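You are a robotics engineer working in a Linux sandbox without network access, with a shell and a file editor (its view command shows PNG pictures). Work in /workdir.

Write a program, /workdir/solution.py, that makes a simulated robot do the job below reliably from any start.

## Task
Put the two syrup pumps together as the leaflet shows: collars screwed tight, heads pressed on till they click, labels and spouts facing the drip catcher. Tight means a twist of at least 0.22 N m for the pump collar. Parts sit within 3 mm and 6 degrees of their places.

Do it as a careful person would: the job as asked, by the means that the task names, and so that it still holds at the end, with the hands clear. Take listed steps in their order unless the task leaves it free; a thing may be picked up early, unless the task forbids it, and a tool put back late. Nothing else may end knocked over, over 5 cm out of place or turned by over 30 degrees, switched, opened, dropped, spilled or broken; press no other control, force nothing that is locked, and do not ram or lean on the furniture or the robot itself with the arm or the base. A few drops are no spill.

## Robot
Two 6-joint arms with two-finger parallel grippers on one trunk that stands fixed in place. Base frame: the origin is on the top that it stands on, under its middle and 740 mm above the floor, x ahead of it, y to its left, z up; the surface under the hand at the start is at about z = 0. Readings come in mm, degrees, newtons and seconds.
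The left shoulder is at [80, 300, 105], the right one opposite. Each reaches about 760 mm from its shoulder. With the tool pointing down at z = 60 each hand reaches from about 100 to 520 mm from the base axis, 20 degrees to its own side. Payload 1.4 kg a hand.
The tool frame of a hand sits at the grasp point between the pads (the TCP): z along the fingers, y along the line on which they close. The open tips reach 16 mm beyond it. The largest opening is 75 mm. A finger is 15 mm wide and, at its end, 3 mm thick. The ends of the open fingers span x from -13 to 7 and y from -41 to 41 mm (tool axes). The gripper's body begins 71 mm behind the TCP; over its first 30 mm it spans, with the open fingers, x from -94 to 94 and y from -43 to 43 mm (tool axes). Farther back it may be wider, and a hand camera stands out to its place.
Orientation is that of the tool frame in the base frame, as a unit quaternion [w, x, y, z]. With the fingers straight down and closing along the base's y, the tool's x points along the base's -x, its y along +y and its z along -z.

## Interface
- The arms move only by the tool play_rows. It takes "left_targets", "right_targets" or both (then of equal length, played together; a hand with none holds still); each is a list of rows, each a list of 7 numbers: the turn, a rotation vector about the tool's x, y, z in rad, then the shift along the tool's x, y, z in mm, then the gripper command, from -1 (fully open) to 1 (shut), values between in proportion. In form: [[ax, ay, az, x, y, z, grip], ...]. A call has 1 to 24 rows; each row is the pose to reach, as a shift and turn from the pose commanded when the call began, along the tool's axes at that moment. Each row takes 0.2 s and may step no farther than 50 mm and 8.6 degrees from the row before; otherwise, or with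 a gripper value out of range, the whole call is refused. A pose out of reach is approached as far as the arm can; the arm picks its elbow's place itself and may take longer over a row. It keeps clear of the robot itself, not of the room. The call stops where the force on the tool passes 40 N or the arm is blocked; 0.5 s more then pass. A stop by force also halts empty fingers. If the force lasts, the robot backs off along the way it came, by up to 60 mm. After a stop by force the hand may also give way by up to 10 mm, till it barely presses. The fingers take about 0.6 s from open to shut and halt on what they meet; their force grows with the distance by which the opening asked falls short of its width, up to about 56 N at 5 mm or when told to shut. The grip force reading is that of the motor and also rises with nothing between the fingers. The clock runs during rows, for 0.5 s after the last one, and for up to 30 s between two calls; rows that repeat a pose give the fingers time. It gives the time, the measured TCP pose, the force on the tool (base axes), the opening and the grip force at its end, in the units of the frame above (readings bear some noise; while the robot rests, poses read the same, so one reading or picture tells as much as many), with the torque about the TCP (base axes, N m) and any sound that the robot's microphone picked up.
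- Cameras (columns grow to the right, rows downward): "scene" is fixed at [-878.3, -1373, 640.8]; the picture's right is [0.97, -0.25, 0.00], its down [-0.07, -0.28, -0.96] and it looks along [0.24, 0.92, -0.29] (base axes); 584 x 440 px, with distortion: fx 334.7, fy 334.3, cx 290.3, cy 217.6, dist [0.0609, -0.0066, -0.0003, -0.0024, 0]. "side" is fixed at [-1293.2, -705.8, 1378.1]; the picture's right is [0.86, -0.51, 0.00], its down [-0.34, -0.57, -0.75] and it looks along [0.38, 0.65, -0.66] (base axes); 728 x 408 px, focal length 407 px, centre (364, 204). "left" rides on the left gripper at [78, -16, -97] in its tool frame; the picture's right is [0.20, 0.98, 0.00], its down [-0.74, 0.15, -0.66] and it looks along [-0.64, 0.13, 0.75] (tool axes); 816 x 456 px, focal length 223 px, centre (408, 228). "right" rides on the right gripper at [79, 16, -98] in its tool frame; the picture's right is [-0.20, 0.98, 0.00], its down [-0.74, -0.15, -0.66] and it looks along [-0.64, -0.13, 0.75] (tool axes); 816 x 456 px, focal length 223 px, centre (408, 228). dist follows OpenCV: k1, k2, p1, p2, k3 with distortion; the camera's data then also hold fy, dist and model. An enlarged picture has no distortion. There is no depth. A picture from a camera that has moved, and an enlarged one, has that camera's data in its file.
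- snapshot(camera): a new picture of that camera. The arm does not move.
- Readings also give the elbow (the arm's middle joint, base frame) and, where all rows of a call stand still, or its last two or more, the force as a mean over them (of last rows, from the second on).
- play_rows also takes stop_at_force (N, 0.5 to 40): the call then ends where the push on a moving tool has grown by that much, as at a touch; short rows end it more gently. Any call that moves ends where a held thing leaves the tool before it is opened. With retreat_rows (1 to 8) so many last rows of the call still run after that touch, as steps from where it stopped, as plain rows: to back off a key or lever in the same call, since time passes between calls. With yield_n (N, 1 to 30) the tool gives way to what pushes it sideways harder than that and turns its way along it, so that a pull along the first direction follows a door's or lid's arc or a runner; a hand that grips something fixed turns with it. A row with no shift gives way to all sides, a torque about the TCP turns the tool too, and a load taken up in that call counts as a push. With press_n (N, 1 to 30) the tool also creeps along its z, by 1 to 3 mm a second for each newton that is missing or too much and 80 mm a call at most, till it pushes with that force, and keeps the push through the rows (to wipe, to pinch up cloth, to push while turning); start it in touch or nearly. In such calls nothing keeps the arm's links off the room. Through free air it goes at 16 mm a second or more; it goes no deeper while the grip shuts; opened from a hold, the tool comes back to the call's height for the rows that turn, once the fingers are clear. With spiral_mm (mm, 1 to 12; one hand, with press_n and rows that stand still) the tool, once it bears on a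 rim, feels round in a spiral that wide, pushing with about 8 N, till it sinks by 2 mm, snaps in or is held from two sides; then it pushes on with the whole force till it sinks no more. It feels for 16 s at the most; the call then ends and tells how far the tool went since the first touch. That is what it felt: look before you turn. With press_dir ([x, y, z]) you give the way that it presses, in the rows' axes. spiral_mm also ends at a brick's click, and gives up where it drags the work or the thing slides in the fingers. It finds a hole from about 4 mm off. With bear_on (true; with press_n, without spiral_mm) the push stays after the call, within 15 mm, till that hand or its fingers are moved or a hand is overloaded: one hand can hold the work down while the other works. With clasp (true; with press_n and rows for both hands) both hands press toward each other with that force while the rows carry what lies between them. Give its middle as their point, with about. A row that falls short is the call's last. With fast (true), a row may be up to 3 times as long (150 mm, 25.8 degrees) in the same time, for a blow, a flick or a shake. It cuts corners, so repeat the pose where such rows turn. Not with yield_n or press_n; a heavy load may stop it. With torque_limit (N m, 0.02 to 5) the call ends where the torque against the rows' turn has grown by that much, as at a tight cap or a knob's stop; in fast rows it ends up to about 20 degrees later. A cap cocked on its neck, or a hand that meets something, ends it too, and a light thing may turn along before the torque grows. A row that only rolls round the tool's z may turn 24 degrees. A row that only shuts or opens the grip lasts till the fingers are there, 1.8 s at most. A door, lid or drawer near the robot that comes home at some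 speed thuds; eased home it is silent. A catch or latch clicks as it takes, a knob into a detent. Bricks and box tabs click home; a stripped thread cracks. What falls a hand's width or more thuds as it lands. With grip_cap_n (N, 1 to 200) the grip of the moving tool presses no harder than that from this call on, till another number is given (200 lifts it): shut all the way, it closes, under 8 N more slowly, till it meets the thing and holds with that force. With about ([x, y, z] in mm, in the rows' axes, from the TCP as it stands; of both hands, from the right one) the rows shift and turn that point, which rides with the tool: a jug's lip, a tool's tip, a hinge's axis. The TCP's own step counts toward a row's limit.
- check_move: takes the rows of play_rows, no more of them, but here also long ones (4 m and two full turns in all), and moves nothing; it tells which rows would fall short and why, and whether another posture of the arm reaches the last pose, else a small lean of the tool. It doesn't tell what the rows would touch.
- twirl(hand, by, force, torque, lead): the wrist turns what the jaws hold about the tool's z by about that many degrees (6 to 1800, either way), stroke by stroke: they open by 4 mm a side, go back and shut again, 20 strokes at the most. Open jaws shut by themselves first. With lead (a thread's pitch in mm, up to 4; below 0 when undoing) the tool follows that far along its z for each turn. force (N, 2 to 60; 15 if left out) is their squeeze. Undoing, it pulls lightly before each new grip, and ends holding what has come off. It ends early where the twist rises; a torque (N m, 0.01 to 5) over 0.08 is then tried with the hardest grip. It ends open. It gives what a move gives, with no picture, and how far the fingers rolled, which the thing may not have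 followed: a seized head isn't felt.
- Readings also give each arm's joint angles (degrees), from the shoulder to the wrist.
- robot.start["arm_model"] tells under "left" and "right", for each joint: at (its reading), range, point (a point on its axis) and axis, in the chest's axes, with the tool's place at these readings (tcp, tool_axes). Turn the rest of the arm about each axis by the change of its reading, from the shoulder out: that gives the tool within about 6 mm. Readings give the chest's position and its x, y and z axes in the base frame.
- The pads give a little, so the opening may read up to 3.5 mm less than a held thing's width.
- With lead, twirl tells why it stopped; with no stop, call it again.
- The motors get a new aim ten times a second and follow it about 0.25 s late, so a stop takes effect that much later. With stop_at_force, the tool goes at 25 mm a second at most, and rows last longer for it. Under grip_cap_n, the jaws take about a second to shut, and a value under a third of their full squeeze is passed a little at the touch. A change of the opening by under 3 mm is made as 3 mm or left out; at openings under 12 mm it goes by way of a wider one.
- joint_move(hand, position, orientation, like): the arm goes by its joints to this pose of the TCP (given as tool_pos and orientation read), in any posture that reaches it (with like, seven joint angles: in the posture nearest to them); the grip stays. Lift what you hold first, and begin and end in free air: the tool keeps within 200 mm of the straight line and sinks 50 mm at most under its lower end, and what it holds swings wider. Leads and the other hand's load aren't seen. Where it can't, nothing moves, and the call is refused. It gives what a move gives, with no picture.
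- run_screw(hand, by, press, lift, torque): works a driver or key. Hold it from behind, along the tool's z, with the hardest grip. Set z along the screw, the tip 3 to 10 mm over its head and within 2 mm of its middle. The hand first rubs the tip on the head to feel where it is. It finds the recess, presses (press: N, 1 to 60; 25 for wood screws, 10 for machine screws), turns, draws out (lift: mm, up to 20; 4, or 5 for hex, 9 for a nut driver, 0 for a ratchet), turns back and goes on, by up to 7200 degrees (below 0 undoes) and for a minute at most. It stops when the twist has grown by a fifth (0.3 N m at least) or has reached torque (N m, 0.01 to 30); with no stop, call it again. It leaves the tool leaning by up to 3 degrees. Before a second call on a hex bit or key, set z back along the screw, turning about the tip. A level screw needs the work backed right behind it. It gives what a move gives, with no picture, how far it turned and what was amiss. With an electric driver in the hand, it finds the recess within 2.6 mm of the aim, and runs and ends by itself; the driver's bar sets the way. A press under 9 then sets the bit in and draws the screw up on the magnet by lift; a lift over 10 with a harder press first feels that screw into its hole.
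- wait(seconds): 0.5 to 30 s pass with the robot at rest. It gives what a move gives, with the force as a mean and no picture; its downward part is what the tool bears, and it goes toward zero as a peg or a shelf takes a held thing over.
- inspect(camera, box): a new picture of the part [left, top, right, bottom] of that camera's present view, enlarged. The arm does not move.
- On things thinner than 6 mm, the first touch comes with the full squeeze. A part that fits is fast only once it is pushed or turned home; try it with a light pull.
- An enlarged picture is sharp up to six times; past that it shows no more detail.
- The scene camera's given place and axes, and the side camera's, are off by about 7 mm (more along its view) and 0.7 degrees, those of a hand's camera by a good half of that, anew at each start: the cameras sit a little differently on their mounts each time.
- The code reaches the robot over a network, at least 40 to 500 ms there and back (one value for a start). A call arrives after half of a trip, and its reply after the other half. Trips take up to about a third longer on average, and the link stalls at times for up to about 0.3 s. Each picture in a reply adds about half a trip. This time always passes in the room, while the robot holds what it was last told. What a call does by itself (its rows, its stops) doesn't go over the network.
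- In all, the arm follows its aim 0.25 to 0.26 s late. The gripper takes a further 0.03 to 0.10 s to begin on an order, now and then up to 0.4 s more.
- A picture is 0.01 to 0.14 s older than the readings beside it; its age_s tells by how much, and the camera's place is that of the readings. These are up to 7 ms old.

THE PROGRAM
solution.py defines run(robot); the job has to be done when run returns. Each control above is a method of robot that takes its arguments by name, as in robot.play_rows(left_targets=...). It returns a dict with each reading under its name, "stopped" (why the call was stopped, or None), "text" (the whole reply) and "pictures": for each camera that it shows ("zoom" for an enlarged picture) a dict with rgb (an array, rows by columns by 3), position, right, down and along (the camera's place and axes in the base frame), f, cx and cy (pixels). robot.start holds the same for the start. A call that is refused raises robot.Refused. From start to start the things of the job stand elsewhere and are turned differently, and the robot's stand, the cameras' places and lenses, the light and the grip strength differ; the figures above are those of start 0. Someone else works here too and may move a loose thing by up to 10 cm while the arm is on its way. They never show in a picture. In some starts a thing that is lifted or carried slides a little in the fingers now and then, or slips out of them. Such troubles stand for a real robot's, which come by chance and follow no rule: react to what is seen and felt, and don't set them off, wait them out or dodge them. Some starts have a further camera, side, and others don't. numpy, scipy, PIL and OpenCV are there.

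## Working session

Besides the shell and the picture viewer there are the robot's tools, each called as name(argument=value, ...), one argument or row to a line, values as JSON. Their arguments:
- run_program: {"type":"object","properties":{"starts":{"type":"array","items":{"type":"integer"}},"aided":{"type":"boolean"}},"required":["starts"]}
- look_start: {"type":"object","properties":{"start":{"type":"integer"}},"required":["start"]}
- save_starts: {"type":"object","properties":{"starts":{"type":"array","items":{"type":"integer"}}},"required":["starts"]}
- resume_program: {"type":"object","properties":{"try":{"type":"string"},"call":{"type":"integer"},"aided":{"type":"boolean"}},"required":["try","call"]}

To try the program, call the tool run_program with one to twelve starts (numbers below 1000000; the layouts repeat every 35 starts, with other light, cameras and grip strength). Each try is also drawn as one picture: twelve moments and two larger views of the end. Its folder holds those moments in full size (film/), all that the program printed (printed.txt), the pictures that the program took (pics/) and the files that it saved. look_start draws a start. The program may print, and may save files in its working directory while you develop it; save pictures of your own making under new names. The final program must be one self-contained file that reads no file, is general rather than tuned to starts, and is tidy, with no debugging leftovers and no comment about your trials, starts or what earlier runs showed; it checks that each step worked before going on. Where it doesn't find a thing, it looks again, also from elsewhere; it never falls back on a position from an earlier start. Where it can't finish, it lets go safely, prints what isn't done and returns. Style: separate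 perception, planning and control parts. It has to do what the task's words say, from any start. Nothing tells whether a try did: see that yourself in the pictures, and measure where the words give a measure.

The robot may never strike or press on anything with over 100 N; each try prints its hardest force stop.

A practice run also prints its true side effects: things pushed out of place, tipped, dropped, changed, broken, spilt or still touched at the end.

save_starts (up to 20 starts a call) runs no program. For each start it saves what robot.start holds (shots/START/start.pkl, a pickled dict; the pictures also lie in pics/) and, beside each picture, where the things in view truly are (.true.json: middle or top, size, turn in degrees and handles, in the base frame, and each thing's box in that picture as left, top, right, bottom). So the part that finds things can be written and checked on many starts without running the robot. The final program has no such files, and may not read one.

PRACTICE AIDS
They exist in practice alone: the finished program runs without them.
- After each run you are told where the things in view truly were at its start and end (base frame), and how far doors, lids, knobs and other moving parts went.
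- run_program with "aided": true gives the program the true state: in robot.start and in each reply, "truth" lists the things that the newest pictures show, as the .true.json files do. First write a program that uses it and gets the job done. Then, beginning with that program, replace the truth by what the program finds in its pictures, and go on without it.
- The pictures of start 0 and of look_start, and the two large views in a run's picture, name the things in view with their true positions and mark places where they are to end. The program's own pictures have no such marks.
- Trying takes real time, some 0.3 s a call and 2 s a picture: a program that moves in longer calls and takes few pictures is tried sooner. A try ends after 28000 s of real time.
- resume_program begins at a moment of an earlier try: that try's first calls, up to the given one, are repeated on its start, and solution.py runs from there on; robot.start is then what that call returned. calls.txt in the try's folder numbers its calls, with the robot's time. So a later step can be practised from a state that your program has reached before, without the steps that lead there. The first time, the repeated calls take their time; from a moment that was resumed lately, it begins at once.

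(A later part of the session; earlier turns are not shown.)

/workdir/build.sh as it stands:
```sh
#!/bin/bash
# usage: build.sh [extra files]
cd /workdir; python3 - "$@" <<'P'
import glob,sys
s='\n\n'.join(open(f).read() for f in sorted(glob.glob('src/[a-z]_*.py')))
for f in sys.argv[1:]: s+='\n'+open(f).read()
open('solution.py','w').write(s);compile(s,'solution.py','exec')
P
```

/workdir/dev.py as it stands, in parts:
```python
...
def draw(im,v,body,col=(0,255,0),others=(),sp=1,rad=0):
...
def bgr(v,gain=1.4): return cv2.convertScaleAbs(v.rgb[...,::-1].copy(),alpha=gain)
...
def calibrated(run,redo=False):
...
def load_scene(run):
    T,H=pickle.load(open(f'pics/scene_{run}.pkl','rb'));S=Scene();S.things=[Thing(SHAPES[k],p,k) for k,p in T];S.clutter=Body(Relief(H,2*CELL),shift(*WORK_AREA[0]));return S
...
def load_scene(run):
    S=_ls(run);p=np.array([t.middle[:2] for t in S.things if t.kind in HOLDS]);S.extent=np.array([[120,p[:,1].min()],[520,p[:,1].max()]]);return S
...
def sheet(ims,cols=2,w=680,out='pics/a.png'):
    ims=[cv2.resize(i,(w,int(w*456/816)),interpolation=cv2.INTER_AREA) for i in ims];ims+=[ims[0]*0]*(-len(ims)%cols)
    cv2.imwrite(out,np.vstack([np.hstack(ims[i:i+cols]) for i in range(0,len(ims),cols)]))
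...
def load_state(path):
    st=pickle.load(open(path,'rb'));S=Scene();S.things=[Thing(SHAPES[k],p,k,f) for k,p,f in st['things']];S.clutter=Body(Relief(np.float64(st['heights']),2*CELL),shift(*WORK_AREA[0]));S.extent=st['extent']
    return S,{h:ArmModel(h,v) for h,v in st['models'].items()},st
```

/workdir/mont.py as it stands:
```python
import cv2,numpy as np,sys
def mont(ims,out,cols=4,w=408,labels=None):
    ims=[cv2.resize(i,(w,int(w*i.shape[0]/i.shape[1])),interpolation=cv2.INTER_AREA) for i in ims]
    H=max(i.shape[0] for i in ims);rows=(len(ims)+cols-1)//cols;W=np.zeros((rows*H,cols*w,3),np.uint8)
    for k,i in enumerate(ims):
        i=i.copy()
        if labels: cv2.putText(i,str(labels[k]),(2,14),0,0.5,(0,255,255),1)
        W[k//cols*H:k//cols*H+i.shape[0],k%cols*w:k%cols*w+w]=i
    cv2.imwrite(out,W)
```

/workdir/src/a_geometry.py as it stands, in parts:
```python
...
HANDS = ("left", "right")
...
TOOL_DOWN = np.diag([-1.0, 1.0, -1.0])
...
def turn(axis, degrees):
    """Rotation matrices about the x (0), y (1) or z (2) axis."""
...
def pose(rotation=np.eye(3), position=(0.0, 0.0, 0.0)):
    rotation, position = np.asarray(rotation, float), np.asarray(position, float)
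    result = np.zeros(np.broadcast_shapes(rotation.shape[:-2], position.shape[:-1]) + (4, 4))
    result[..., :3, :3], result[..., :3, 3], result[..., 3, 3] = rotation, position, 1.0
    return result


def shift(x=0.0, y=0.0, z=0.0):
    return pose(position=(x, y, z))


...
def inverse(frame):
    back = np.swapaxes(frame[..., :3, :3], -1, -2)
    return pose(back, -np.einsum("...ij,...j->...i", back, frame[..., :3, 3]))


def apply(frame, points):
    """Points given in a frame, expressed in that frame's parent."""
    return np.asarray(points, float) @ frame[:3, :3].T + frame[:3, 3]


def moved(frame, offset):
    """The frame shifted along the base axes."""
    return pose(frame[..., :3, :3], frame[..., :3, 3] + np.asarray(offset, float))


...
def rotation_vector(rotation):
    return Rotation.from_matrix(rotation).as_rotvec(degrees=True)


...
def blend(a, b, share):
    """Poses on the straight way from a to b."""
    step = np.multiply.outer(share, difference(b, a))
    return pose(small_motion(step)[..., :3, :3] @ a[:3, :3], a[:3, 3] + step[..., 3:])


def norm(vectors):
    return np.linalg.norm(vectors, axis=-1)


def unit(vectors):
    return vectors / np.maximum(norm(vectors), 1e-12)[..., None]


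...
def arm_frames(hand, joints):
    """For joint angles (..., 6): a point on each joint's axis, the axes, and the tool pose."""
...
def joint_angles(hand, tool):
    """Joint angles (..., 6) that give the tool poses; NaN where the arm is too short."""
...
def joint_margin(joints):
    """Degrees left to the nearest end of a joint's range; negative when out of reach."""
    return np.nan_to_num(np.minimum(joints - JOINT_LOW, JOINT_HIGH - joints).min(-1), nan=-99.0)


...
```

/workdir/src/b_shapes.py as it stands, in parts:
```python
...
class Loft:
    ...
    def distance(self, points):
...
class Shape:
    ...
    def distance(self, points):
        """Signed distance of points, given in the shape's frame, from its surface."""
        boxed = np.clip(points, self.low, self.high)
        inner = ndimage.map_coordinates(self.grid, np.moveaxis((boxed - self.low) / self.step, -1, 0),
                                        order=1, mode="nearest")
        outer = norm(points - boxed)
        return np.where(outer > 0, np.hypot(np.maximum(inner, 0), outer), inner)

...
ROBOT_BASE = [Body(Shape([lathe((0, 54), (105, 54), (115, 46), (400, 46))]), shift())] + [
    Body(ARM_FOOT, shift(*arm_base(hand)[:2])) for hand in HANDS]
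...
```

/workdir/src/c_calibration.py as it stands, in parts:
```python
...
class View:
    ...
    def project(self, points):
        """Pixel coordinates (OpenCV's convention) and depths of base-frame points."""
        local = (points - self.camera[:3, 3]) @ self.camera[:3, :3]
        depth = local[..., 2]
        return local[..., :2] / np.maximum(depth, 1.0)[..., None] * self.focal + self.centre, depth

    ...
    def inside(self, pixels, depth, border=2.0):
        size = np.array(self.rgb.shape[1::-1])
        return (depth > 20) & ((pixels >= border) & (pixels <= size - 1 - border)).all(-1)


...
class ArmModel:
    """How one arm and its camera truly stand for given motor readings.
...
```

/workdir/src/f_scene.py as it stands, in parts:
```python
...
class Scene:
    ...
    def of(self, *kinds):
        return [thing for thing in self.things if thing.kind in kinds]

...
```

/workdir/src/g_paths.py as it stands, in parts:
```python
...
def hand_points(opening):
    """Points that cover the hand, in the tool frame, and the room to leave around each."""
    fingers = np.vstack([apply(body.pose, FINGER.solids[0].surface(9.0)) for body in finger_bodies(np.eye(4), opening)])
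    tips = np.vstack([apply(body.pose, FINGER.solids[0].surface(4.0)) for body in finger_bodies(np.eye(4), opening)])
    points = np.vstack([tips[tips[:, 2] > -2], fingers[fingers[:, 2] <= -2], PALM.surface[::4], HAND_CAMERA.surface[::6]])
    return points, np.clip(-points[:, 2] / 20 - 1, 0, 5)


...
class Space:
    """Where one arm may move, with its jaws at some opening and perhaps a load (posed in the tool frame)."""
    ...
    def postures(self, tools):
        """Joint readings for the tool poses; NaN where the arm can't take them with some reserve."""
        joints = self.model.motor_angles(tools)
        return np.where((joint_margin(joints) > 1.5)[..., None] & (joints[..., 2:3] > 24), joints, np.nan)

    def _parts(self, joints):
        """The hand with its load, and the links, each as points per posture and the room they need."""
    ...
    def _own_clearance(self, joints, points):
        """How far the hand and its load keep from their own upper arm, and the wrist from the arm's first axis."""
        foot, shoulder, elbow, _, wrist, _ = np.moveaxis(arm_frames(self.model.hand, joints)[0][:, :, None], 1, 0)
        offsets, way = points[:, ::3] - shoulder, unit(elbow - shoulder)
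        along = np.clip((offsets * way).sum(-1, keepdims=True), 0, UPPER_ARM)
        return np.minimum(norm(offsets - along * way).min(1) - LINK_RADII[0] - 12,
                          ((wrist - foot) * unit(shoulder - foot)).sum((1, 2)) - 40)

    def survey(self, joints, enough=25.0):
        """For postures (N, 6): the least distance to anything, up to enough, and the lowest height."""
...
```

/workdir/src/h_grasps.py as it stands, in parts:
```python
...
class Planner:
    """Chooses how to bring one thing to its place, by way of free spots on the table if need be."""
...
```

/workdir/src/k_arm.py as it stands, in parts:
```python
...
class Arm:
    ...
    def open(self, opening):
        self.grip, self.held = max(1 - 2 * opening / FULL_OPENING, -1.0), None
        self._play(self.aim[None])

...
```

```bash
cd /workdir && cat > dbg1.py <<'E'
exec(open('dev.py').read())
for run in sys.argv[1:]:
    p=sorted(glob.glob(f'/tmp/mock/008_start{run}/state_*.pkl'),key=os.path.getmtime)[-1];S,M,st=load_state(p);print(run,st['name'])
    for th in [t for t in S.of('barrel') if not t.fitted]:
      P=Planner(S,M,th);sunk=min(apply(th.pose,th.shape.surface)[:,2].min(),0);T=moved(th.pose,(0,0,-sunk));print(' foot',T[:3,3],'top',apply(T,(0,0,133)),'sunk',sunk)
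      for h in HANDS:
        tools=T@P.frames;ok=(np.abs(tools[:,2,1])<0.27)&(tools[:,2,2]<0.3)
        for w in (22,32.4):
          idx=np.flatnonzero(ok&(P.widths==w));t=tools[idx];sp=Space(M[h],P.obstacles,w+16,floor=-99.)
          stn=np.stack([t,t@shift(z=-27),t@shift(z=-55),moved(t,(0,0,25))],1);J=sp.postures(stn);fin=np.isfinite(J).all((1,2));sm=np.abs(J-J[:,:1]).max((1,2))<50
          s='  %s w%.0f n%d reach0 %d all %d smooth %d'%(h,w,len(idx),np.isfinite(J[:,0]).all(1).sum(),fin.sum(),sm.sum())
          if sm.any():
            le,lo=(v.reshape(-1,4).min(1) for v in sp.survey(J[sm].reshape(-1,6),12.));own=sp._own_clearance(J[sm].reshape(-1,6),sp._parts(J[sm].reshape(-1,6))[0][0]).reshape(-1,4).min(1)
            s+=' least>0.8 %d lowest>1 %d own ok %d both %d; max least %.1f lowest %.1f own %.1f'%((le>.8).sum(),(lo>1).sum(),(own>.8).sum(),((le>.8)&(lo>1)).sum(),le.max(),lo.max(),own.max())
          print(s)
E
OMP_NUM_THREADS=1 python3 dbg1.py 0 9 13
```

```text
0 barrel0
 foot [ 108.22 -338.2     8.03] top [ 233.71 -295.05   17.05] sunk -8.033851960157394
  left w22 n126 reach0 0 all 0 smooth 0
  left w32 n216 reach0 0 all 0 smooth 0
  right w22 n126 reach0 66 all 54 smooth 54 least>0.8 1 lowest>1 8 own ok 11 both 0; max least 5.0 lowest 4.2 own 27.7
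  right w32 n216 reach0 87 all 68 smooth 67 least>0.8 2 lowest>1 23 own ok 25 both 0; max least 3.9 lowest 7.9 own 42.3
9 barrel0
 foot [ 237.9  -244.88    5.89] top [ 108.84 -274.94   17.3 ] sunk -5.890979892442786
  left w22 n126 reach0 8 all 0 smooth 0
  left w32 n216 reach0 15 all 0 smooth 0
  right w22 n126 reach0 48 all 31 smooth 31 least>0.8 0 lowest>1 4 own ok 5 both 0; max least -1.0 lowest 3.2 own 8.0
  right w32 n216 reach0 70 all 51 smooth 51 least>0.8 0 lowest>1 16 own ok 0 both 0; max least -14.7 lowest 8.1 own -14.7
13 honey
 foot [ 499.45 -271.7     2.75] top [ 551.17 -391.53   28.35] sunk -2.747621653998647
  left w22 n120 reach0 0 all 0 smooth 0
  left w32 n219 reach0 0 all 0 smooth 0
  right w22 n120 reach0 51 all 41 smooth 40 least>0.8 33 lowest>1 13 own ok 40 both 8; max least 12.0 lowest 8.3 own 230.8
  right w32 n219 reach0 78 all 67 smooth 67 least>0.8 0 lowest>1 37 own ok 67 both 0; max least -3.0 lowest 16.6 own 241.5
 foot [399.02 158.3    2.77] top [302.08 246.92  23.67] sunk -2.765181883370234
  left w22 n120 reach0 30 all 26 smooth 26 least>0.8 6 lowest>1 6 own ok 26 both 1; max least 4.9 lowest 5.9 own 103.3
  left w32 n219 reach0 61 all 53 smooth 53 least>0.8 0 lowest>1 42 own ok 53 both 0; max least -1.2 lowest 13.4 own 85.0
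  right w22 n120 reach0 11 all 8 smooth 8 least>0.8 0 lowest>1 0 own ok 8 both 0; max least -1.6 lowest -2.0 own 199.5
  right w32 n219 reach0 22 all 15 smooth 15 least>0.8 0 lowest>1 7 own ok 15 both 0; max least -4.6 lowest 3.6 own 207.2
```

```bash
cd /workdir && cat > exp7.py <<'E'
def run(robot):
    w,x,y,z=robot.start['right_orientation'];T0=pose(Rotation.from_quat([x,y,z,w]).as_matrix(),robot.start['right_tool_pos']);out=[]
    rng=np.random.default_rng(1)
    while len(out)<500:
        r,zz,az,pitch,roll=rng.uniform(45,190),rng.uniform(8,70),rng.uniform(-40,60),rng.uniform(-25,60),rng.uniform(-115,115)*rng.choice([0.3,1])
        T=shift(60,-300)@pose(turn(2,az))@shift(r,0,zz)@pose(turn(1,pitch)@turn(0,rng.uniform(-20,20))@TOOL_DOWN@turn(2,roll))
        q=joint_angles('right',T)
        if joint_margin(q)<1: continue
        P=np.array([blend(T0,moved(T,(0,0,60)),0.5),T]);S=inverse(T0)@P
        rows=np.c_[np.radians(rotation_vector(S[:,:3,:3])),S[:,:3,3],[-0.3,-0.3]]
        try: t=robot.check_move(right_targets=rows.tolist())['text']
        except robot.Refused as e: t='REFUSED '+str(e)
        out.append((T,q,t))
    _pk.dump(out,open('checks.pkl','wb'))
E
./build.sh devlog.py exp7.py
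```

```text
(no output)
```

run_program(
  starts=[9],
  aided=true,
)

```text
start 9: the program ran to its end; ended at 50 s after 500 calls; force stops 0; side effects: none; picture: runs/014_start9/film.png
truly, at the start (base frame, mm): syrup stand middle [408.0, 6.0, 24.0], turned -90.0 degrees; drip catcher middle [202.0, -86.0, 9.0], turned -1.0 degrees; brown sugar jar middle [374.0, 172.0, 67.0], turned 90.0 degrees; pump barrel middle [217.0, 44.0, 11.0], turned 82.0 degrees; pump spring middle [94.0, 170.0, 15.0], turned 150.0 degrees; honey jar middle [562.0, -174.0, 67.0], turned 170.0 degrees; pump barrel middle [192.0, -258.0, 11.0], turned -77.0 degrees; pump spring middle [508.0, -398.0, 15.0], turned -87.0 degrees; pump plunger middle [332.0, -250.0, 46.0], turned -103.0 degrees; pump collar middle [238.0, 402.0, 16.0], turned 123.0 degrees; pump head middle [387.0, 316.0, 14.0], turned 109.0 degrees; pump collar middle [472.0, -225.0, 16.0], turned -137.0 degrees; pump head middle [199.0, -169.0, 14.0], turned -123.0 degrees; parts drainer middle [326.0, -278.0, 24.0], turned -103.0 degrees; parts drainer middle [285.0, 240.0, 24.0], turned -88.0 degrees; leaflet middle [608.0, 176.0, 133.0], turned -90.0 degrees
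truly, at the end (base frame, mm): syrup stand middle [408.0, 6.0, 24.0], turned -90.0 degrees; drip catcher middle [202.0, -86.0, 9.0], turned -1.0 degrees; brown sugar jar middle [374.0, 172.0, 67.0], turned 90.0 degrees; pump barrel middle [217.0, 44.0, 11.0], turned 82.0 degrees; pump spring middle [94.0, 170.0, 15.0], turned 150.0 degrees; honey jar middle [562.0, -174.0, 67.0], turned 170.0 degrees; pump barrel middle [192.0, -258.0, 11.0], turned -77.0 degrees; pump spring middle [508.0, -398.0, 15.0], turned -87.0 degrees; pump plunger middle [332.0, -250.0, 46.0], turned -103.0 degrees; pump collar middle [238.0, 402.0, 16.0], turned 123.0 degrees; pump head middle [387.0, 316.0, 14.0], turned 109.0 degrees; pump collar middle [472.0, -225.0, 16.0], turned -137.0 degrees; pump head middle [199.0, -169.0, 14.0], turned -123.0 degrees; parts drainer middle [326.0, -278.0, 24.0], turned -103.0 degrees; parts drainer middle [285.0, 240.0, 24.0], turned -88.0 degrees; leaflet middle [608.0, 176.0, 133.0], turned -90.0 degrees
```

```bash
cd /workdir && cat > dbg2.py <<'E'
exec(open('dev.py').read())
import collections,re
O=pickle.load(open('runs/014_start9/checks.pkl','rb'))
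C=collections.Counter(re.sub(r'[-\d.]+','#',t)[:330] for _,_,t in O)
for t,n in C.most_common(8): print(n,t,'\n')
E
OMP_NUM_THREADS=1 python3 dbg2.py
```

```text
190 every row is in reach 

131 right hand would fall short: row # (row #: the arm would meet the robot's body; short by # mm and # degrees; no clear posture reaches the last pose from here) 

100 right hand would fall short: row # (row #: the arm would meet the robot's body; short by # mm and # degrees; no clear posture reaches the last pose from here; it does with the tool turned by [#, #, #] degrees about the base axes) 

41 right hand would fall short: row #, # (row #: joint # at its end (# is at the shoulder); short by # mm and # degrees; another posture of the arm reaches the last pose) 

18 right hand would fall short: row # (row #: joint # at its end (# is at the shoulder); short by # mm and # degrees; another posture of the arm reaches the last pose) 

11 right hand would fall short: row #, # (row #: joint # at its end (# is at the shoulder); short by # mm and # degrees; no clear posture reaches the last pose from here) 

8 right hand would fall short: row #, # (row #: joint # at its end (# is at the shoulder); short by # mm and # degrees; no clear posture reaches the last pose from here; it does with the tool turned by [#, #, #] degrees about the base axes) 

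1 right hand would fall short: row # (row #: joint # at its end (# is at the shoulder); short by # mm and # degrees; no clear posture reaches the last pose from here) 
```

```bash
cd /workdir && cat > dbg2.py <<'E'
exec(open('dev.py').read())
import collections,re
O=pickle.load(open('runs/014_start9/checks.pkl','rb'));O=[o for o in O if 'joint' not in o[2]]
T=np.array([o[0] for o in O]);Q=np.array([o[1] for o in O]);ok=np.array(['every row' in o[2] for o in O])
short=np.array([float((re.findall(r'short by (\d+)',o[2]) or [0])[0]) for o in O])
m=ArmModel('right');sp=Space(m,[],49,floor=-99.)
P,room=hand_points(49);W=P@T[:,:3,:3].transpose(0,2,1)+T[:,None,:3,3]
foot=ROBOT_BASE[2].distance(W).min(1);trunk=ROBOT_BASE[0].distance(W).min(1)
pts=arm_frames('right',Q)[0];sh,el=pts[:,1,None],pts[:,2,None];way=unit(el-sh);off=W-sh;al=np.clip((off*way).sum(-1,keepdims=True),0,264);up=norm(off-al*way).min(1)
wr=((pts[:,4]-pts[:,0])*unit(pts[:,1]-pts[:,0])).sum(1)
print('ok: foot',np.sort(foot[ok])[:12],'\nupper axis',np.sort(up[ok])[:12],'\nwrist',np.sort(wr[ok])[:8],'\nq3',np.sort(Q[ok,2])[:8])
for k in np.argsort(-np.minimum(foot,up-30)*~ok)[:25]: print('bad foot %.0f up %.0f trunk %.0f wr %.0f short %.0f'%(foot[k],up[k],trunk[k],wr[k],short[k]),np.round(Q[k]))
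E
OMP_NUM_THREADS=1 python3 dbg2.py
```

```text
ok: foot [-20.3  -10.82  -9.65  -1.09  -0.32  -0.06   0.1    1.32   2.67   4.48   4.51   4.86] 
upper axis [10.1  14.75 16.48 16.6  16.96 18.3  21.05 22.94 23.63 24.83 25.15 27.14] 
wrist [106.41 115.76 120.94 130.32 138.79 146.47 148.   149.91] 
q3 [108.4  110.07 111.24 111.25 111.99 112.   112.23 112.27]
bad foot 22 up 53 trunk 184 wr 148 short 8 [ 13. -25. 141.  70.  82. -52.]
bad foot 21 up 56 trunk 240 wr 175 short 7 [ -1. -10. 139.  73.  99. -48.]
bad foot 19 up 81 trunk 45 wr 139 short 31 [ 89. -25. 157.  42. 111. -68.]
bad foot 13 up 60 trunk 253 wr 180 short 4 [ -26.   -3.  139.   78.   78. -108.]
bad foot 12 up 50 trunk 245 wr 172 short 13 [-46. -11. 137.  80.  87.  61.]
bad foot 12 up 45 trunk 209 wr 204 short 4 [ 22. -11. 138.  51. 104.   3.]
bad foot 11 up 44 trunk 207 wr 101 short 5 [-55. -42. 158.  55.  67.  57.]
bad foot 11 up 40 trunk 235 wr 188 short 5 [ -4. -19. 142.  44. 103.   6.]
bad foot 10 up 41 trunk 154 wr 138 short 11 [ -3. -27. 142.  73. 103.  48.]
bad foot 10 up 43 trunk 251 wr 192 short 5 [-13. -18. 139.  50.  84.  -7.]
bad foot 20 up 39 trunk 108 wr 207 short 23 [ 47.   4. 135.  72.  87. -26.]
bad foot 13 up 38 trunk 161 wr 193 short 14 [ 25. -14. 135.  61.  75.  -7.]
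bad foot 28 up 38 trunk 122 wr 196 short 6 [ 51. -12. 133.  68.  96.  -3.]
bad foot 26 up 37 trunk 249 wr 192 short 4 [-25. -13. 133.  67.  95.   0.]
bad foot 7 up 41 trunk 95 wr 116 short 28 [ 86. -31. 153.  64. 115. -43.]
bad foot 6 up 59 trunk 62 wr 166 short 42 [ 80.  -7. 146.  64.  96. -65.]
bad foot 6 up 41 trunk 79 wr 242 short 43 [ 57.  25. 128.  76.  88. -15.]
bad foot 6 up 34 trunk 253 wr 131 short 22 [-24. -28. 147.  68.  76. -54.]
bad foot 7 up 34 trunk 162 wr 134 short 29 [-13. -27. 143.  74.  98.  62.]
bad foot 4 up 44 trunk 132 wr 152 short 23 [ 12. -11. 146.  73.  99. 105.]
bad foot 35 up 33 trunk 244 wr 189 short 4 [-30. -13. 133.  71.  87.  -2.]
bad foot 3 up 39 trunk 290 wr 178 short 27 [-16. -14. 145.  50.  97. -24.]
bad foot 19 up 33 trunk 266 wr 170 short 23 [-20. -15. 139.  72.  87. -27.]
bad foot 2 up 35 trunk 253 wr 149 short 26 [-26. -21. 138.  81.  77. -63.]
bad foot 1 up 38 trunk 123 wr 149 short 24 [ 32. -28. 148.  51.  68. -39.]
```

```bash
cd /workdir && cat >> dbg2.py <<'E'
print()
cam=P[:,0]>20
def d_seg(W,a,b):
    way=unit(b-a);off=W-a;al=np.clip((off*way).sum(-1,keepdims=True),0,norm(b-a)[...,None]);return norm(off-al*way).min(1)
far=trunk>110
F={'hand-foot':ROBOT_BASE[2].distance(W[:,~cam]).min(1),'cam-foot':ROBOT_BASE[2].distance(W[:,cam]).min(1),'hand-upper':d_seg(W[:,~cam],sh,el),'cam-upper':d_seg(W[:,cam],sh,el),'q3':-Q[:,2],'wr':wr,'hand-sh':norm(W[:,~cam]-sh).min(1),'cam-sh':norm(W[:,cam]-sh).min(1)}
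for k,v in F.items():
    th=np.sort(v[far]);acc=[((v[far]>t)==ok[far]).mean() for t in th];print(k,'best thr %.0f acc %.2f'%(th[np.argmax(acc)],max(acc)),'min ok',np.sort(v[ok])[:4],'max bad',np.sort(v[~ok&far])[-4:])
import itertools
for a,b in itertools.combinations(F,2):
    best=max(((((F[a]>s)&(F[b]>t))==ok)[far].mean(),s,t) for s in np.percentile(F[a],range(0,80,2)) for t in np.percentile(F[b],range(0,80,2)))
    if best[0]>0.93: print(a,b,np.round(best,2))
E
OMP_NUM_THREADS=1 python3 dbg2.py | tail -14; ls runs/008_start9/*.png | head -30 | tr '\n' ' '
```

```text
bad foot 19 up 33 trunk 266 wr 170 short 23 [-20. -15. 139.  72.  87. -27.]
bad foot 2 up 35 trunk 253 wr 149 short 26 [-26. -21. 138.  81.  77. -63.]
bad foot 1 up 38 trunk 123 wr 149 short 24 [ 32. -28. 148.  51.  68. -39.]

hand-foot best thr 24 acc 0.78 min ok [-1.09 -0.06  5.43  5.43] max bad [85.42 93.56 93.61 96.34]
cam-foot best thr 41 acc 0.79 min ok [-20.3  -10.82  -9.65  -0.32] max bad [71.64 79.61 84.25 92.21]
hand-upper best thr 85 acc 0.83 min ok [50.38 56.98 58.97 59.92] max bad [121.48 127.57 132.9  133.67]
cam-upper best thr 34 acc 0.83 min ok [10.1  14.75 16.48 16.6 ] max bad [111.7  113.4  138.07 147.12]
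q3 best thr -137 acc 0.86 min ok [-154.64 -153.34 -153.04 -153.03] max bad [-133.43 -133.32 -132.79 -131.7 ]
wr best thr 189 acc 0.86 min ok [106.41 115.76 120.94 130.32] max bad [210.97 212.73 214.65 225.04]
hand-sh best thr 85 acc 0.83 min ok [50.38 56.98 58.97 59.92] max bad [121.67 127.57 133.68 135.24]
cam-sh best thr 82 acc 0.77 min ok [21.24 23.2  29.87 34.18] max bad [117.36 128.36 138.07 147.18]
hand-upper cam-upper [ 0.93 56.32 34.28]
cam-upper hand-sh [ 0.93 34.28 56.32]
runs/008_start9/film.png runs/008_start9/im0000left.png runs/008_start9/im0000right.png runs/008_start9/im0000scene.png runs/008_start9/im0000side.png runs/008_start9/im0004left.png runs/008_start9/im0006left.png runs/008_start9/im0008left.png runs/008_start9/im0010left.png runs/008_start9/im0013left.png runs/008_start9/im0015left.png runs/008_start9/im0017left.png runs/008_start9/im0019left.png runs/008_start9/im0023right.png runs/008_start9/im0025right.png runs/008_start9/im0027right.png runs/008_start9/im0029right.png runs/008_start9/im0032right.png runs/008_start9/im0034right.png runs/008_start9/im0036right.png runs/008_start9/im0038right.png 
```

```bash
cd /workdir && cat > dbg3.py <<'E'
exec(open('dev.py').read())
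ims=[]
for run,X in (('008_start9',(150,-270,10)),('008_start0',(150,-320,10))):
    V,M=calibrated(run);S=load_scene(run)
    c=sorted([v for v in V if v.inside(*v.project(np.array(X,float)),border=30)],key=lambda v:norm(v.eye-X))[:2]
    for v in c:
        im=bgr(v,1.2);draw(im,v,ROBOT_BASE[2],(0,255,0));ims.append(im)
sheet(ims,2,816)
E
OMP_NUM_THREADS=1 python3 dbg3.py
```

```text
(no output)
```

View /workdir/pics/a.png

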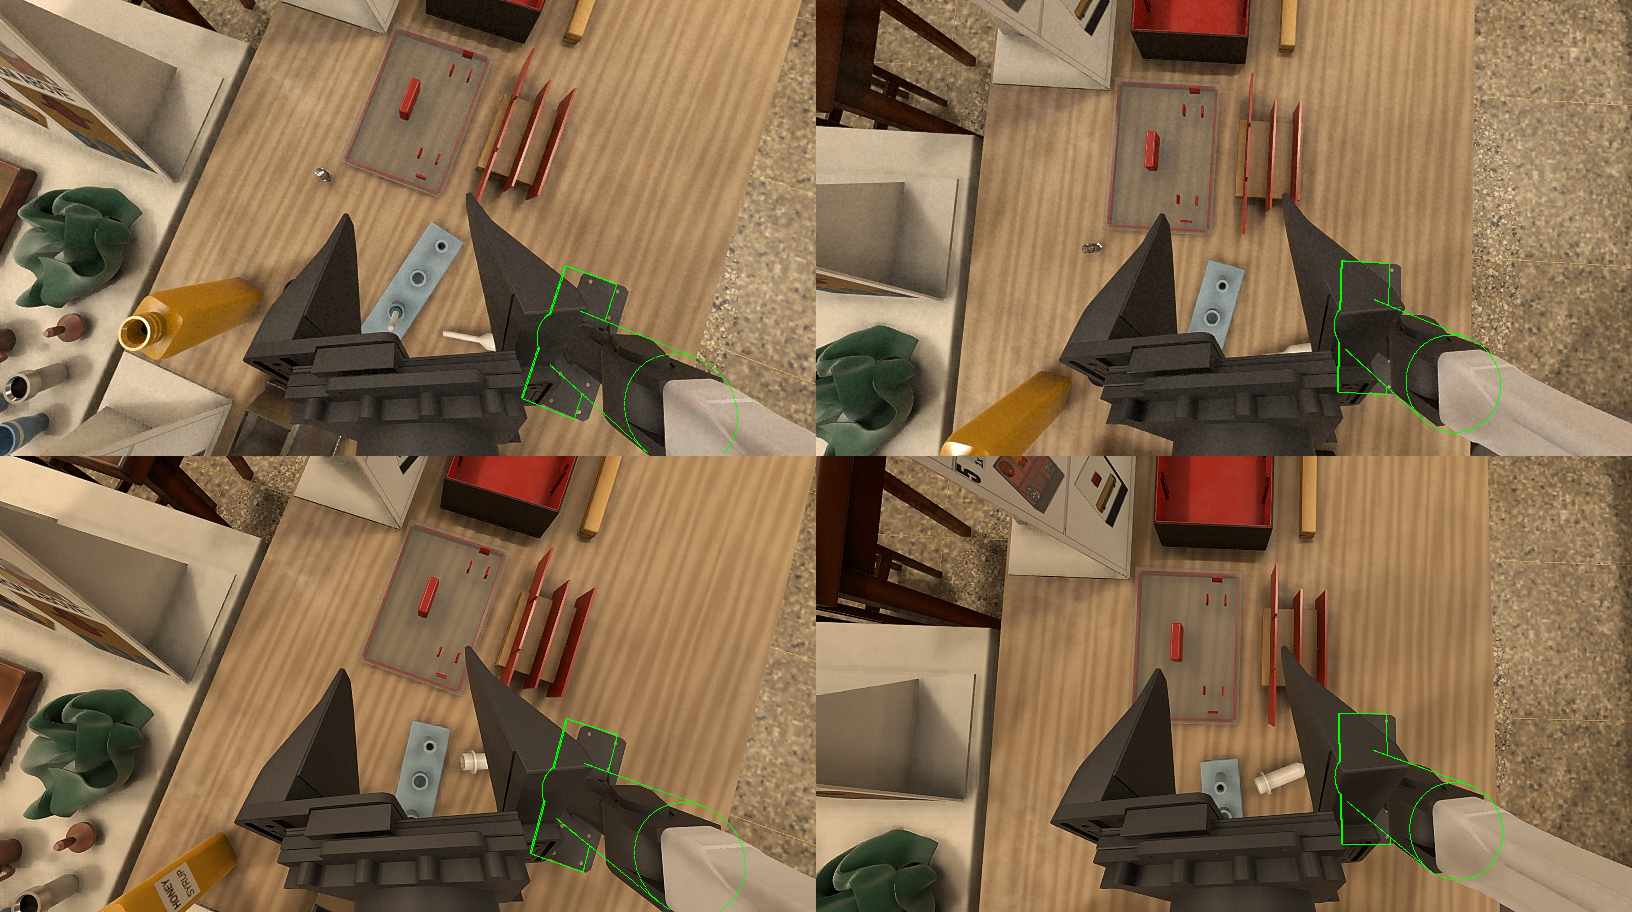

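```bash
cd /workdir && cat > dbg2.py <<'E'
exec(open('dev.py').read())
import collections,re
from scipy.optimize import differential_evolution as de
O=pickle.load(open('runs/014_start9/checks.pkl','rb'));O=[o for o in O if 'joint' not in o[2]]
T=np.array([o[0] for o in O]);Q=np.array([o[1] for o in O]);ok=np.array(['every row' in o[2] for o in O])
short=np.array([float((re.findall(r'short by ([\d.]+)',o[2]) or [0])[0]) for o in O])
pts=arm_frames('right',Q)[0]
def d_seg(W,a,b):
    way=unit(b-a);off=W-a;al=np.clip((off*way).sum(-1,keepdims=True),0,norm(b-a)[...,None]);return norm(off-al*way)
far=norm(T[:,:2,3])>230
P,room=hand_points(49);W=P@T[:,:3,:3].transpose(0,2,1)+T[:,None,:3,3];cam=P[:,0]>20
sh,el=pts[:,1,None],pts[:,2,None]
F=np.array([ROBOT_BASE[2].distance(W[:,~cam]).min(1),ROBOT_BASE[2].distance(W[:,cam]).min(1),d_seg(W[:,~cam],sh,el).min(1),d_seg(W[:,cam],sh,el).min(1),d_seg(pts[:,4,None],sh,el).min(1),d_seg(pts[:,3,None],sh,el).min(1)]).T
def loss(t):
    m=(F-t).min(1)[far];return np.mean(np.log1p(np.exp(-m/2.5*np.where(ok[far],1,-1))).clip(0,3))
r=de(loss,[(-30,50),(-30,50),(0,100),(0,100),(0,150),(0,150)],seed=1,tol=1e-4,popsize=30);m=(F-r.x).min(1);print(np.round(r.x),((m>0)==ok)[far].mean(),far.sum())
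for k in np.flatnonzero(((m>0)!=ok)&far): print(ok[k],'m %.0f short %.0f'%(m[k],short[k]),np.round(F[k]),np.round(Q[k]))
E
OMP_NUM_THREADS=1 python3 dbg2.py; python3 - <<'E'
import pickle,glob,collections,re
C=collections.Counter()
for f in glob.glob('/workdir/runs/0[01]*/log.pkl'):
    try: L=pickle.load(open(f,'rb'))
    except Exception as e: continue
    for e in L:
        t=e[3].get('text','') if isinstance(e,tuple) else e['r'].get('text','')
        for l in t.split('\n'):
            if not l.startswith(('left_','right_','chest','time','truth','truly')): C[re.sub(r'[-\d.]+','#',l)[:200]]+=1
for t,n in C.most_common(25): print(n,t)
E
```

```text
[  5.   3.  57.  17. 122. 100.] 0.926829268292683 410
True m -0 short 0 [ 34.  25.  73.  16. 176. 210.] [ 14. -15. 138.  70.  87.  14.]
False m 7 short 5 [ 94.  10. 133.  43. 196. 207.] [-13. -18. 139.  50.  84.  -7.]
False m 10 short 14 [ 63.  13. 121.  38. 194. 215.] [ 25. -14. 135.  61.  75.  -7.]
True m -23 short 0 [ 16. -20.  68.  18. 152. 184.] [-29. -24. 147.  59. 103.  29.]
False m 17 short 4 [ 49.  35.  95.  33. 189. 219.] [-30. -13. 133.  71.  87.  -2.]
False m 8 short 5 [ 94.  11. 128.  40. 190. 198.] [ -4. -19. 142.  44. 103.   6.]
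False m 1 short 23 [ 19.  31.  58.  33. 170. 207.] [-20. -15. 139.  72.  87. -27.]
True m -0 short 0 [ 53.   5.  89.  17. 176. 203.] [-17. -20. 140.  62.  96.  19.]
True m -3 short 0 [ 24.  -0. 101.  23. 184. 208.] [ 39.  -6. 138.  61.  77.   7.]
False m 15 short 23 [ 20.  30.  74.  39. 183. 216.] [ 47.   4. 135.  72.  87. -26.]
False m 20 short 4 [ 62.  26. 106.  37. 193. 219.] [-25. -13. 133.  67.  95.   0.]
False m 0 short 31 [ 21.  29.  66.  17. 170. 209.] [-43. -12. 138.  74.  82.  -7.]
False m 21 short 6 [ 46.  28. 104.  38. 195. 221.] [ 51. -12. 133.  68.  96.  -3.]
True m -14 short 0 [ 67. -11. 101.  27. 179. 202.] [ 22. -33. 141.  57. 107.  28.]
False m 9 short 4 [ 96.  12. 134.  45. 198. 209.] [ 22. -11. 138.  51. 104.   3.]
True m -2 short 0 [  5.  25.  74.  15. 176. 211.] [  2.  13. 137.  71.  94.  14.]
False m 10 short 16 [ 23.  19.  93.  27. 186. 215.] [ -4.  10. 135.  67.  95.  -8.]
True m -7 short 0 [ 13.  13.  65.  10. 165. 201.] [-37.  -9. 141.  68.  85.  14.]
False m 4 short 4 [ 13.  92.  60. 147. 163. 207.] [ -26.   -3.  139.   78.   78. -108.]
True m -6 short 0 [ -1.  68.  98.  53. 208. 236.] [ 59.  28. 124.  78.  95.  24.]
False m 1 short 42 [  6.  71.  59. 116. 150. 187.] [ 80.  -7. 146.  64.  96. -65.]
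True m -0 short 0 [ 63.   3. 103.  36. 156. 166.] [-38. -28. 153.  35.  95.  24.]
False m 4 short 20 [ 51.  17.  90.  21. 181. 210.] [ -4. -12. 137.  66.  84. -15.]
True m -3 short 0 [ 86.   0. 124.  37. 191. 206.] [-26. -23. 139.  53.  65.   6.]
False m 0 short 27 [ 62.   3.  95.  39. 170. 189.] [-16. -14. 145.  50.  97. -24.]
False m 1 short 43 [  6.  53.  93.  41. 201. 231.] [ 57.  25. 128.  76.  88. -15.]
True m -5 short 0 [ -0.  40.  73.  67. 183. 215.] [  2.  19. 135.  71.  91.  37.]
True m -13 short 0 [ 71. -10. 113.  21. 179. 198.] [-21. -26. 142.  53. 113.  23.]
True m -6 short 0 [ 21.  37.  50.  82. 124. 159.] [  5. -38. 155.  54. 102. -50.]
False m 3 short 26 [ 32.  33.  70.  20. 174. 211.] [ 19. -21. 137.  72.  96.  -1.]
825 left joints allow a turn about the tool's z of: [#, #]
796 right joints allow a turn about the tool's z of: [#, #]
698 taken
484 # times; it has an f, cx and cy of its own
3 left hand out of reach, approached as far as the arm can: row # (row #: the arm would meet the robot's body; short by # mm and # degrees)
2 stopped in row # (right hand): the force on the tool changed by as much as was asked; the commanded pose now lies on the row's line, as far along as the tool got
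1 stopped in row # (left hand): the held thing left the tool; the commanded pose is now the measured one
1 left hand out of reach, approached as far as the arm can: row # (row #: the arm can't take that pose from this posture; short by # mm and # degrees)
```

```bash
cd /workdir && python3 - <<'E'
s=open('dbg2.py').read();s=s[:s.index('def loss')]
s+='''
base=np.array([[[60.,-300,0]]]);top=base+(0,0,105)
def mar(t):
    C=(T[:,:3,:3]@t[:3]+T[:,:3,3])[:,None]
    return np.min([d_seg(C,sh,el)[:,0]-t[3],d_seg(C,base,top)[:,0]-t[4],F[:,0]-t[5],F[:,2]-t[6]],0)
def loss(t): return np.mean(np.log1p(np.exp(-mar(t)[far]/2.5*np.where(ok[far],1,-1))).clip(0,3))
r=de(loss,[(40,130),(-50,50),(-150,-60),(0,110),(0,110),(-20,40),(30,90)],seed=1,tol=1e-4,popsize=20);m=mar(r.x);print(np.round(r.x),((m>0)==ok)[far].mean(),far.sum())
for k in np.flatnonzero(((m>0)!=ok)&far): print(ok[k],'m %.0f short %.0f'%(m[k],short[k]),np.round(F[k]),np.round(Q[k]))
'''
open('dbg2.py','w').write(s)
E
OMP_NUM_THREADS=1 python3 dbg2.py; grep -n "CAMERA_MOUNT" src/c_calibration.py | head -3; sed -n 1,30p src/c_calibration.py
```

```text
[  87.   16. -114.   59.   76.   -2.   56.] 0.975609756097561 410
False m 1 short 5 [ 94.  11. 128.  40. 190. 198.] [ -4. -19. 142.  44. 103.   6.]
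False m 2 short 23 [ 20.  30.  74.  39. 183. 216.] [ 47.   4. 135.  72.  87. -26.]
False m 2 short 4 [ 96.  12. 134.  45. 198. 209.] [ 22. -11. 138.  51. 104.   3.]
False m 2 short 6 [ -1.  62.  74.  77. 189. 223.] [ 27.  27. 132.  75.  91.  40.]
False m 4 short 4 [ 13.  92.  60. 147. 163. 207.] [ -26.   -3.  139.   78.   78. -108.]
False m 3 short 42 [  6.  71.  59. 116. 150. 187.] [ 80.  -7. 146.  64.  96. -65.]
False m 3 short 43 [  6.  53.  93.  41. 201. 231.] [ 57.  25. 128.  76.  88. -15.]
True m -6 short 0 [ 21.  37.  50.  82. 124. 159.] [  5. -38. 155.  54. 102. -50.]
True m -4 short 0 [ 79.  31. 111.  40. 197. 222.] [ -1. -16. 132.  67.  83. -10.]
True m -2 short 0 [ 68.  19. 112.  40. 198. 221.] [ -2.  -2. 133.  65. 103.  -5.]
5:CAMERA_MOUNT = {
85:        return CAMERA_MOUNT[self.hand] @ small_motion(self.values[self.CAMERA])
# ======================================================================================
# Perception: pictures and self-calibration
# ======================================================================================

CAMERA_MOUNT = {
    "left": pose(Rotation.from_matrix([[0.2030, -0.7384, -0.6431], [0.9792, 0.1531, 0.1332],
                                       [0.0, -0.6567, 0.7541]]).as_matrix(), (78.85, -15.65, -97.15)),
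    "right": pose(Rotation.from_matrix([[-0.2030, -0.7384, -0.6431], [0.9792, -0.1531, -0.1332],
                                        [0.0, -0.6567, 0.7541]]).as_matrix(), (78.55, 17.85, -98.75)),
}
WIDE_SIZE, WIDE_FOCAL = np.array([816, 456]), 223.0


@dataclass
class View:
    """One picture of a hand camera, with the state of that arm."""
    hand: str
    rgb: np.ndarray
    focal: float
    centre: np.ndarray
    joints: np.ndarray
    play: float
    opening: float
    camera: np.ndarray = None
    mount: np.ndarray = None
    robot: list = ()
    cache: dict = field(default_factory=dict)

    @property
    def eye(self):
```

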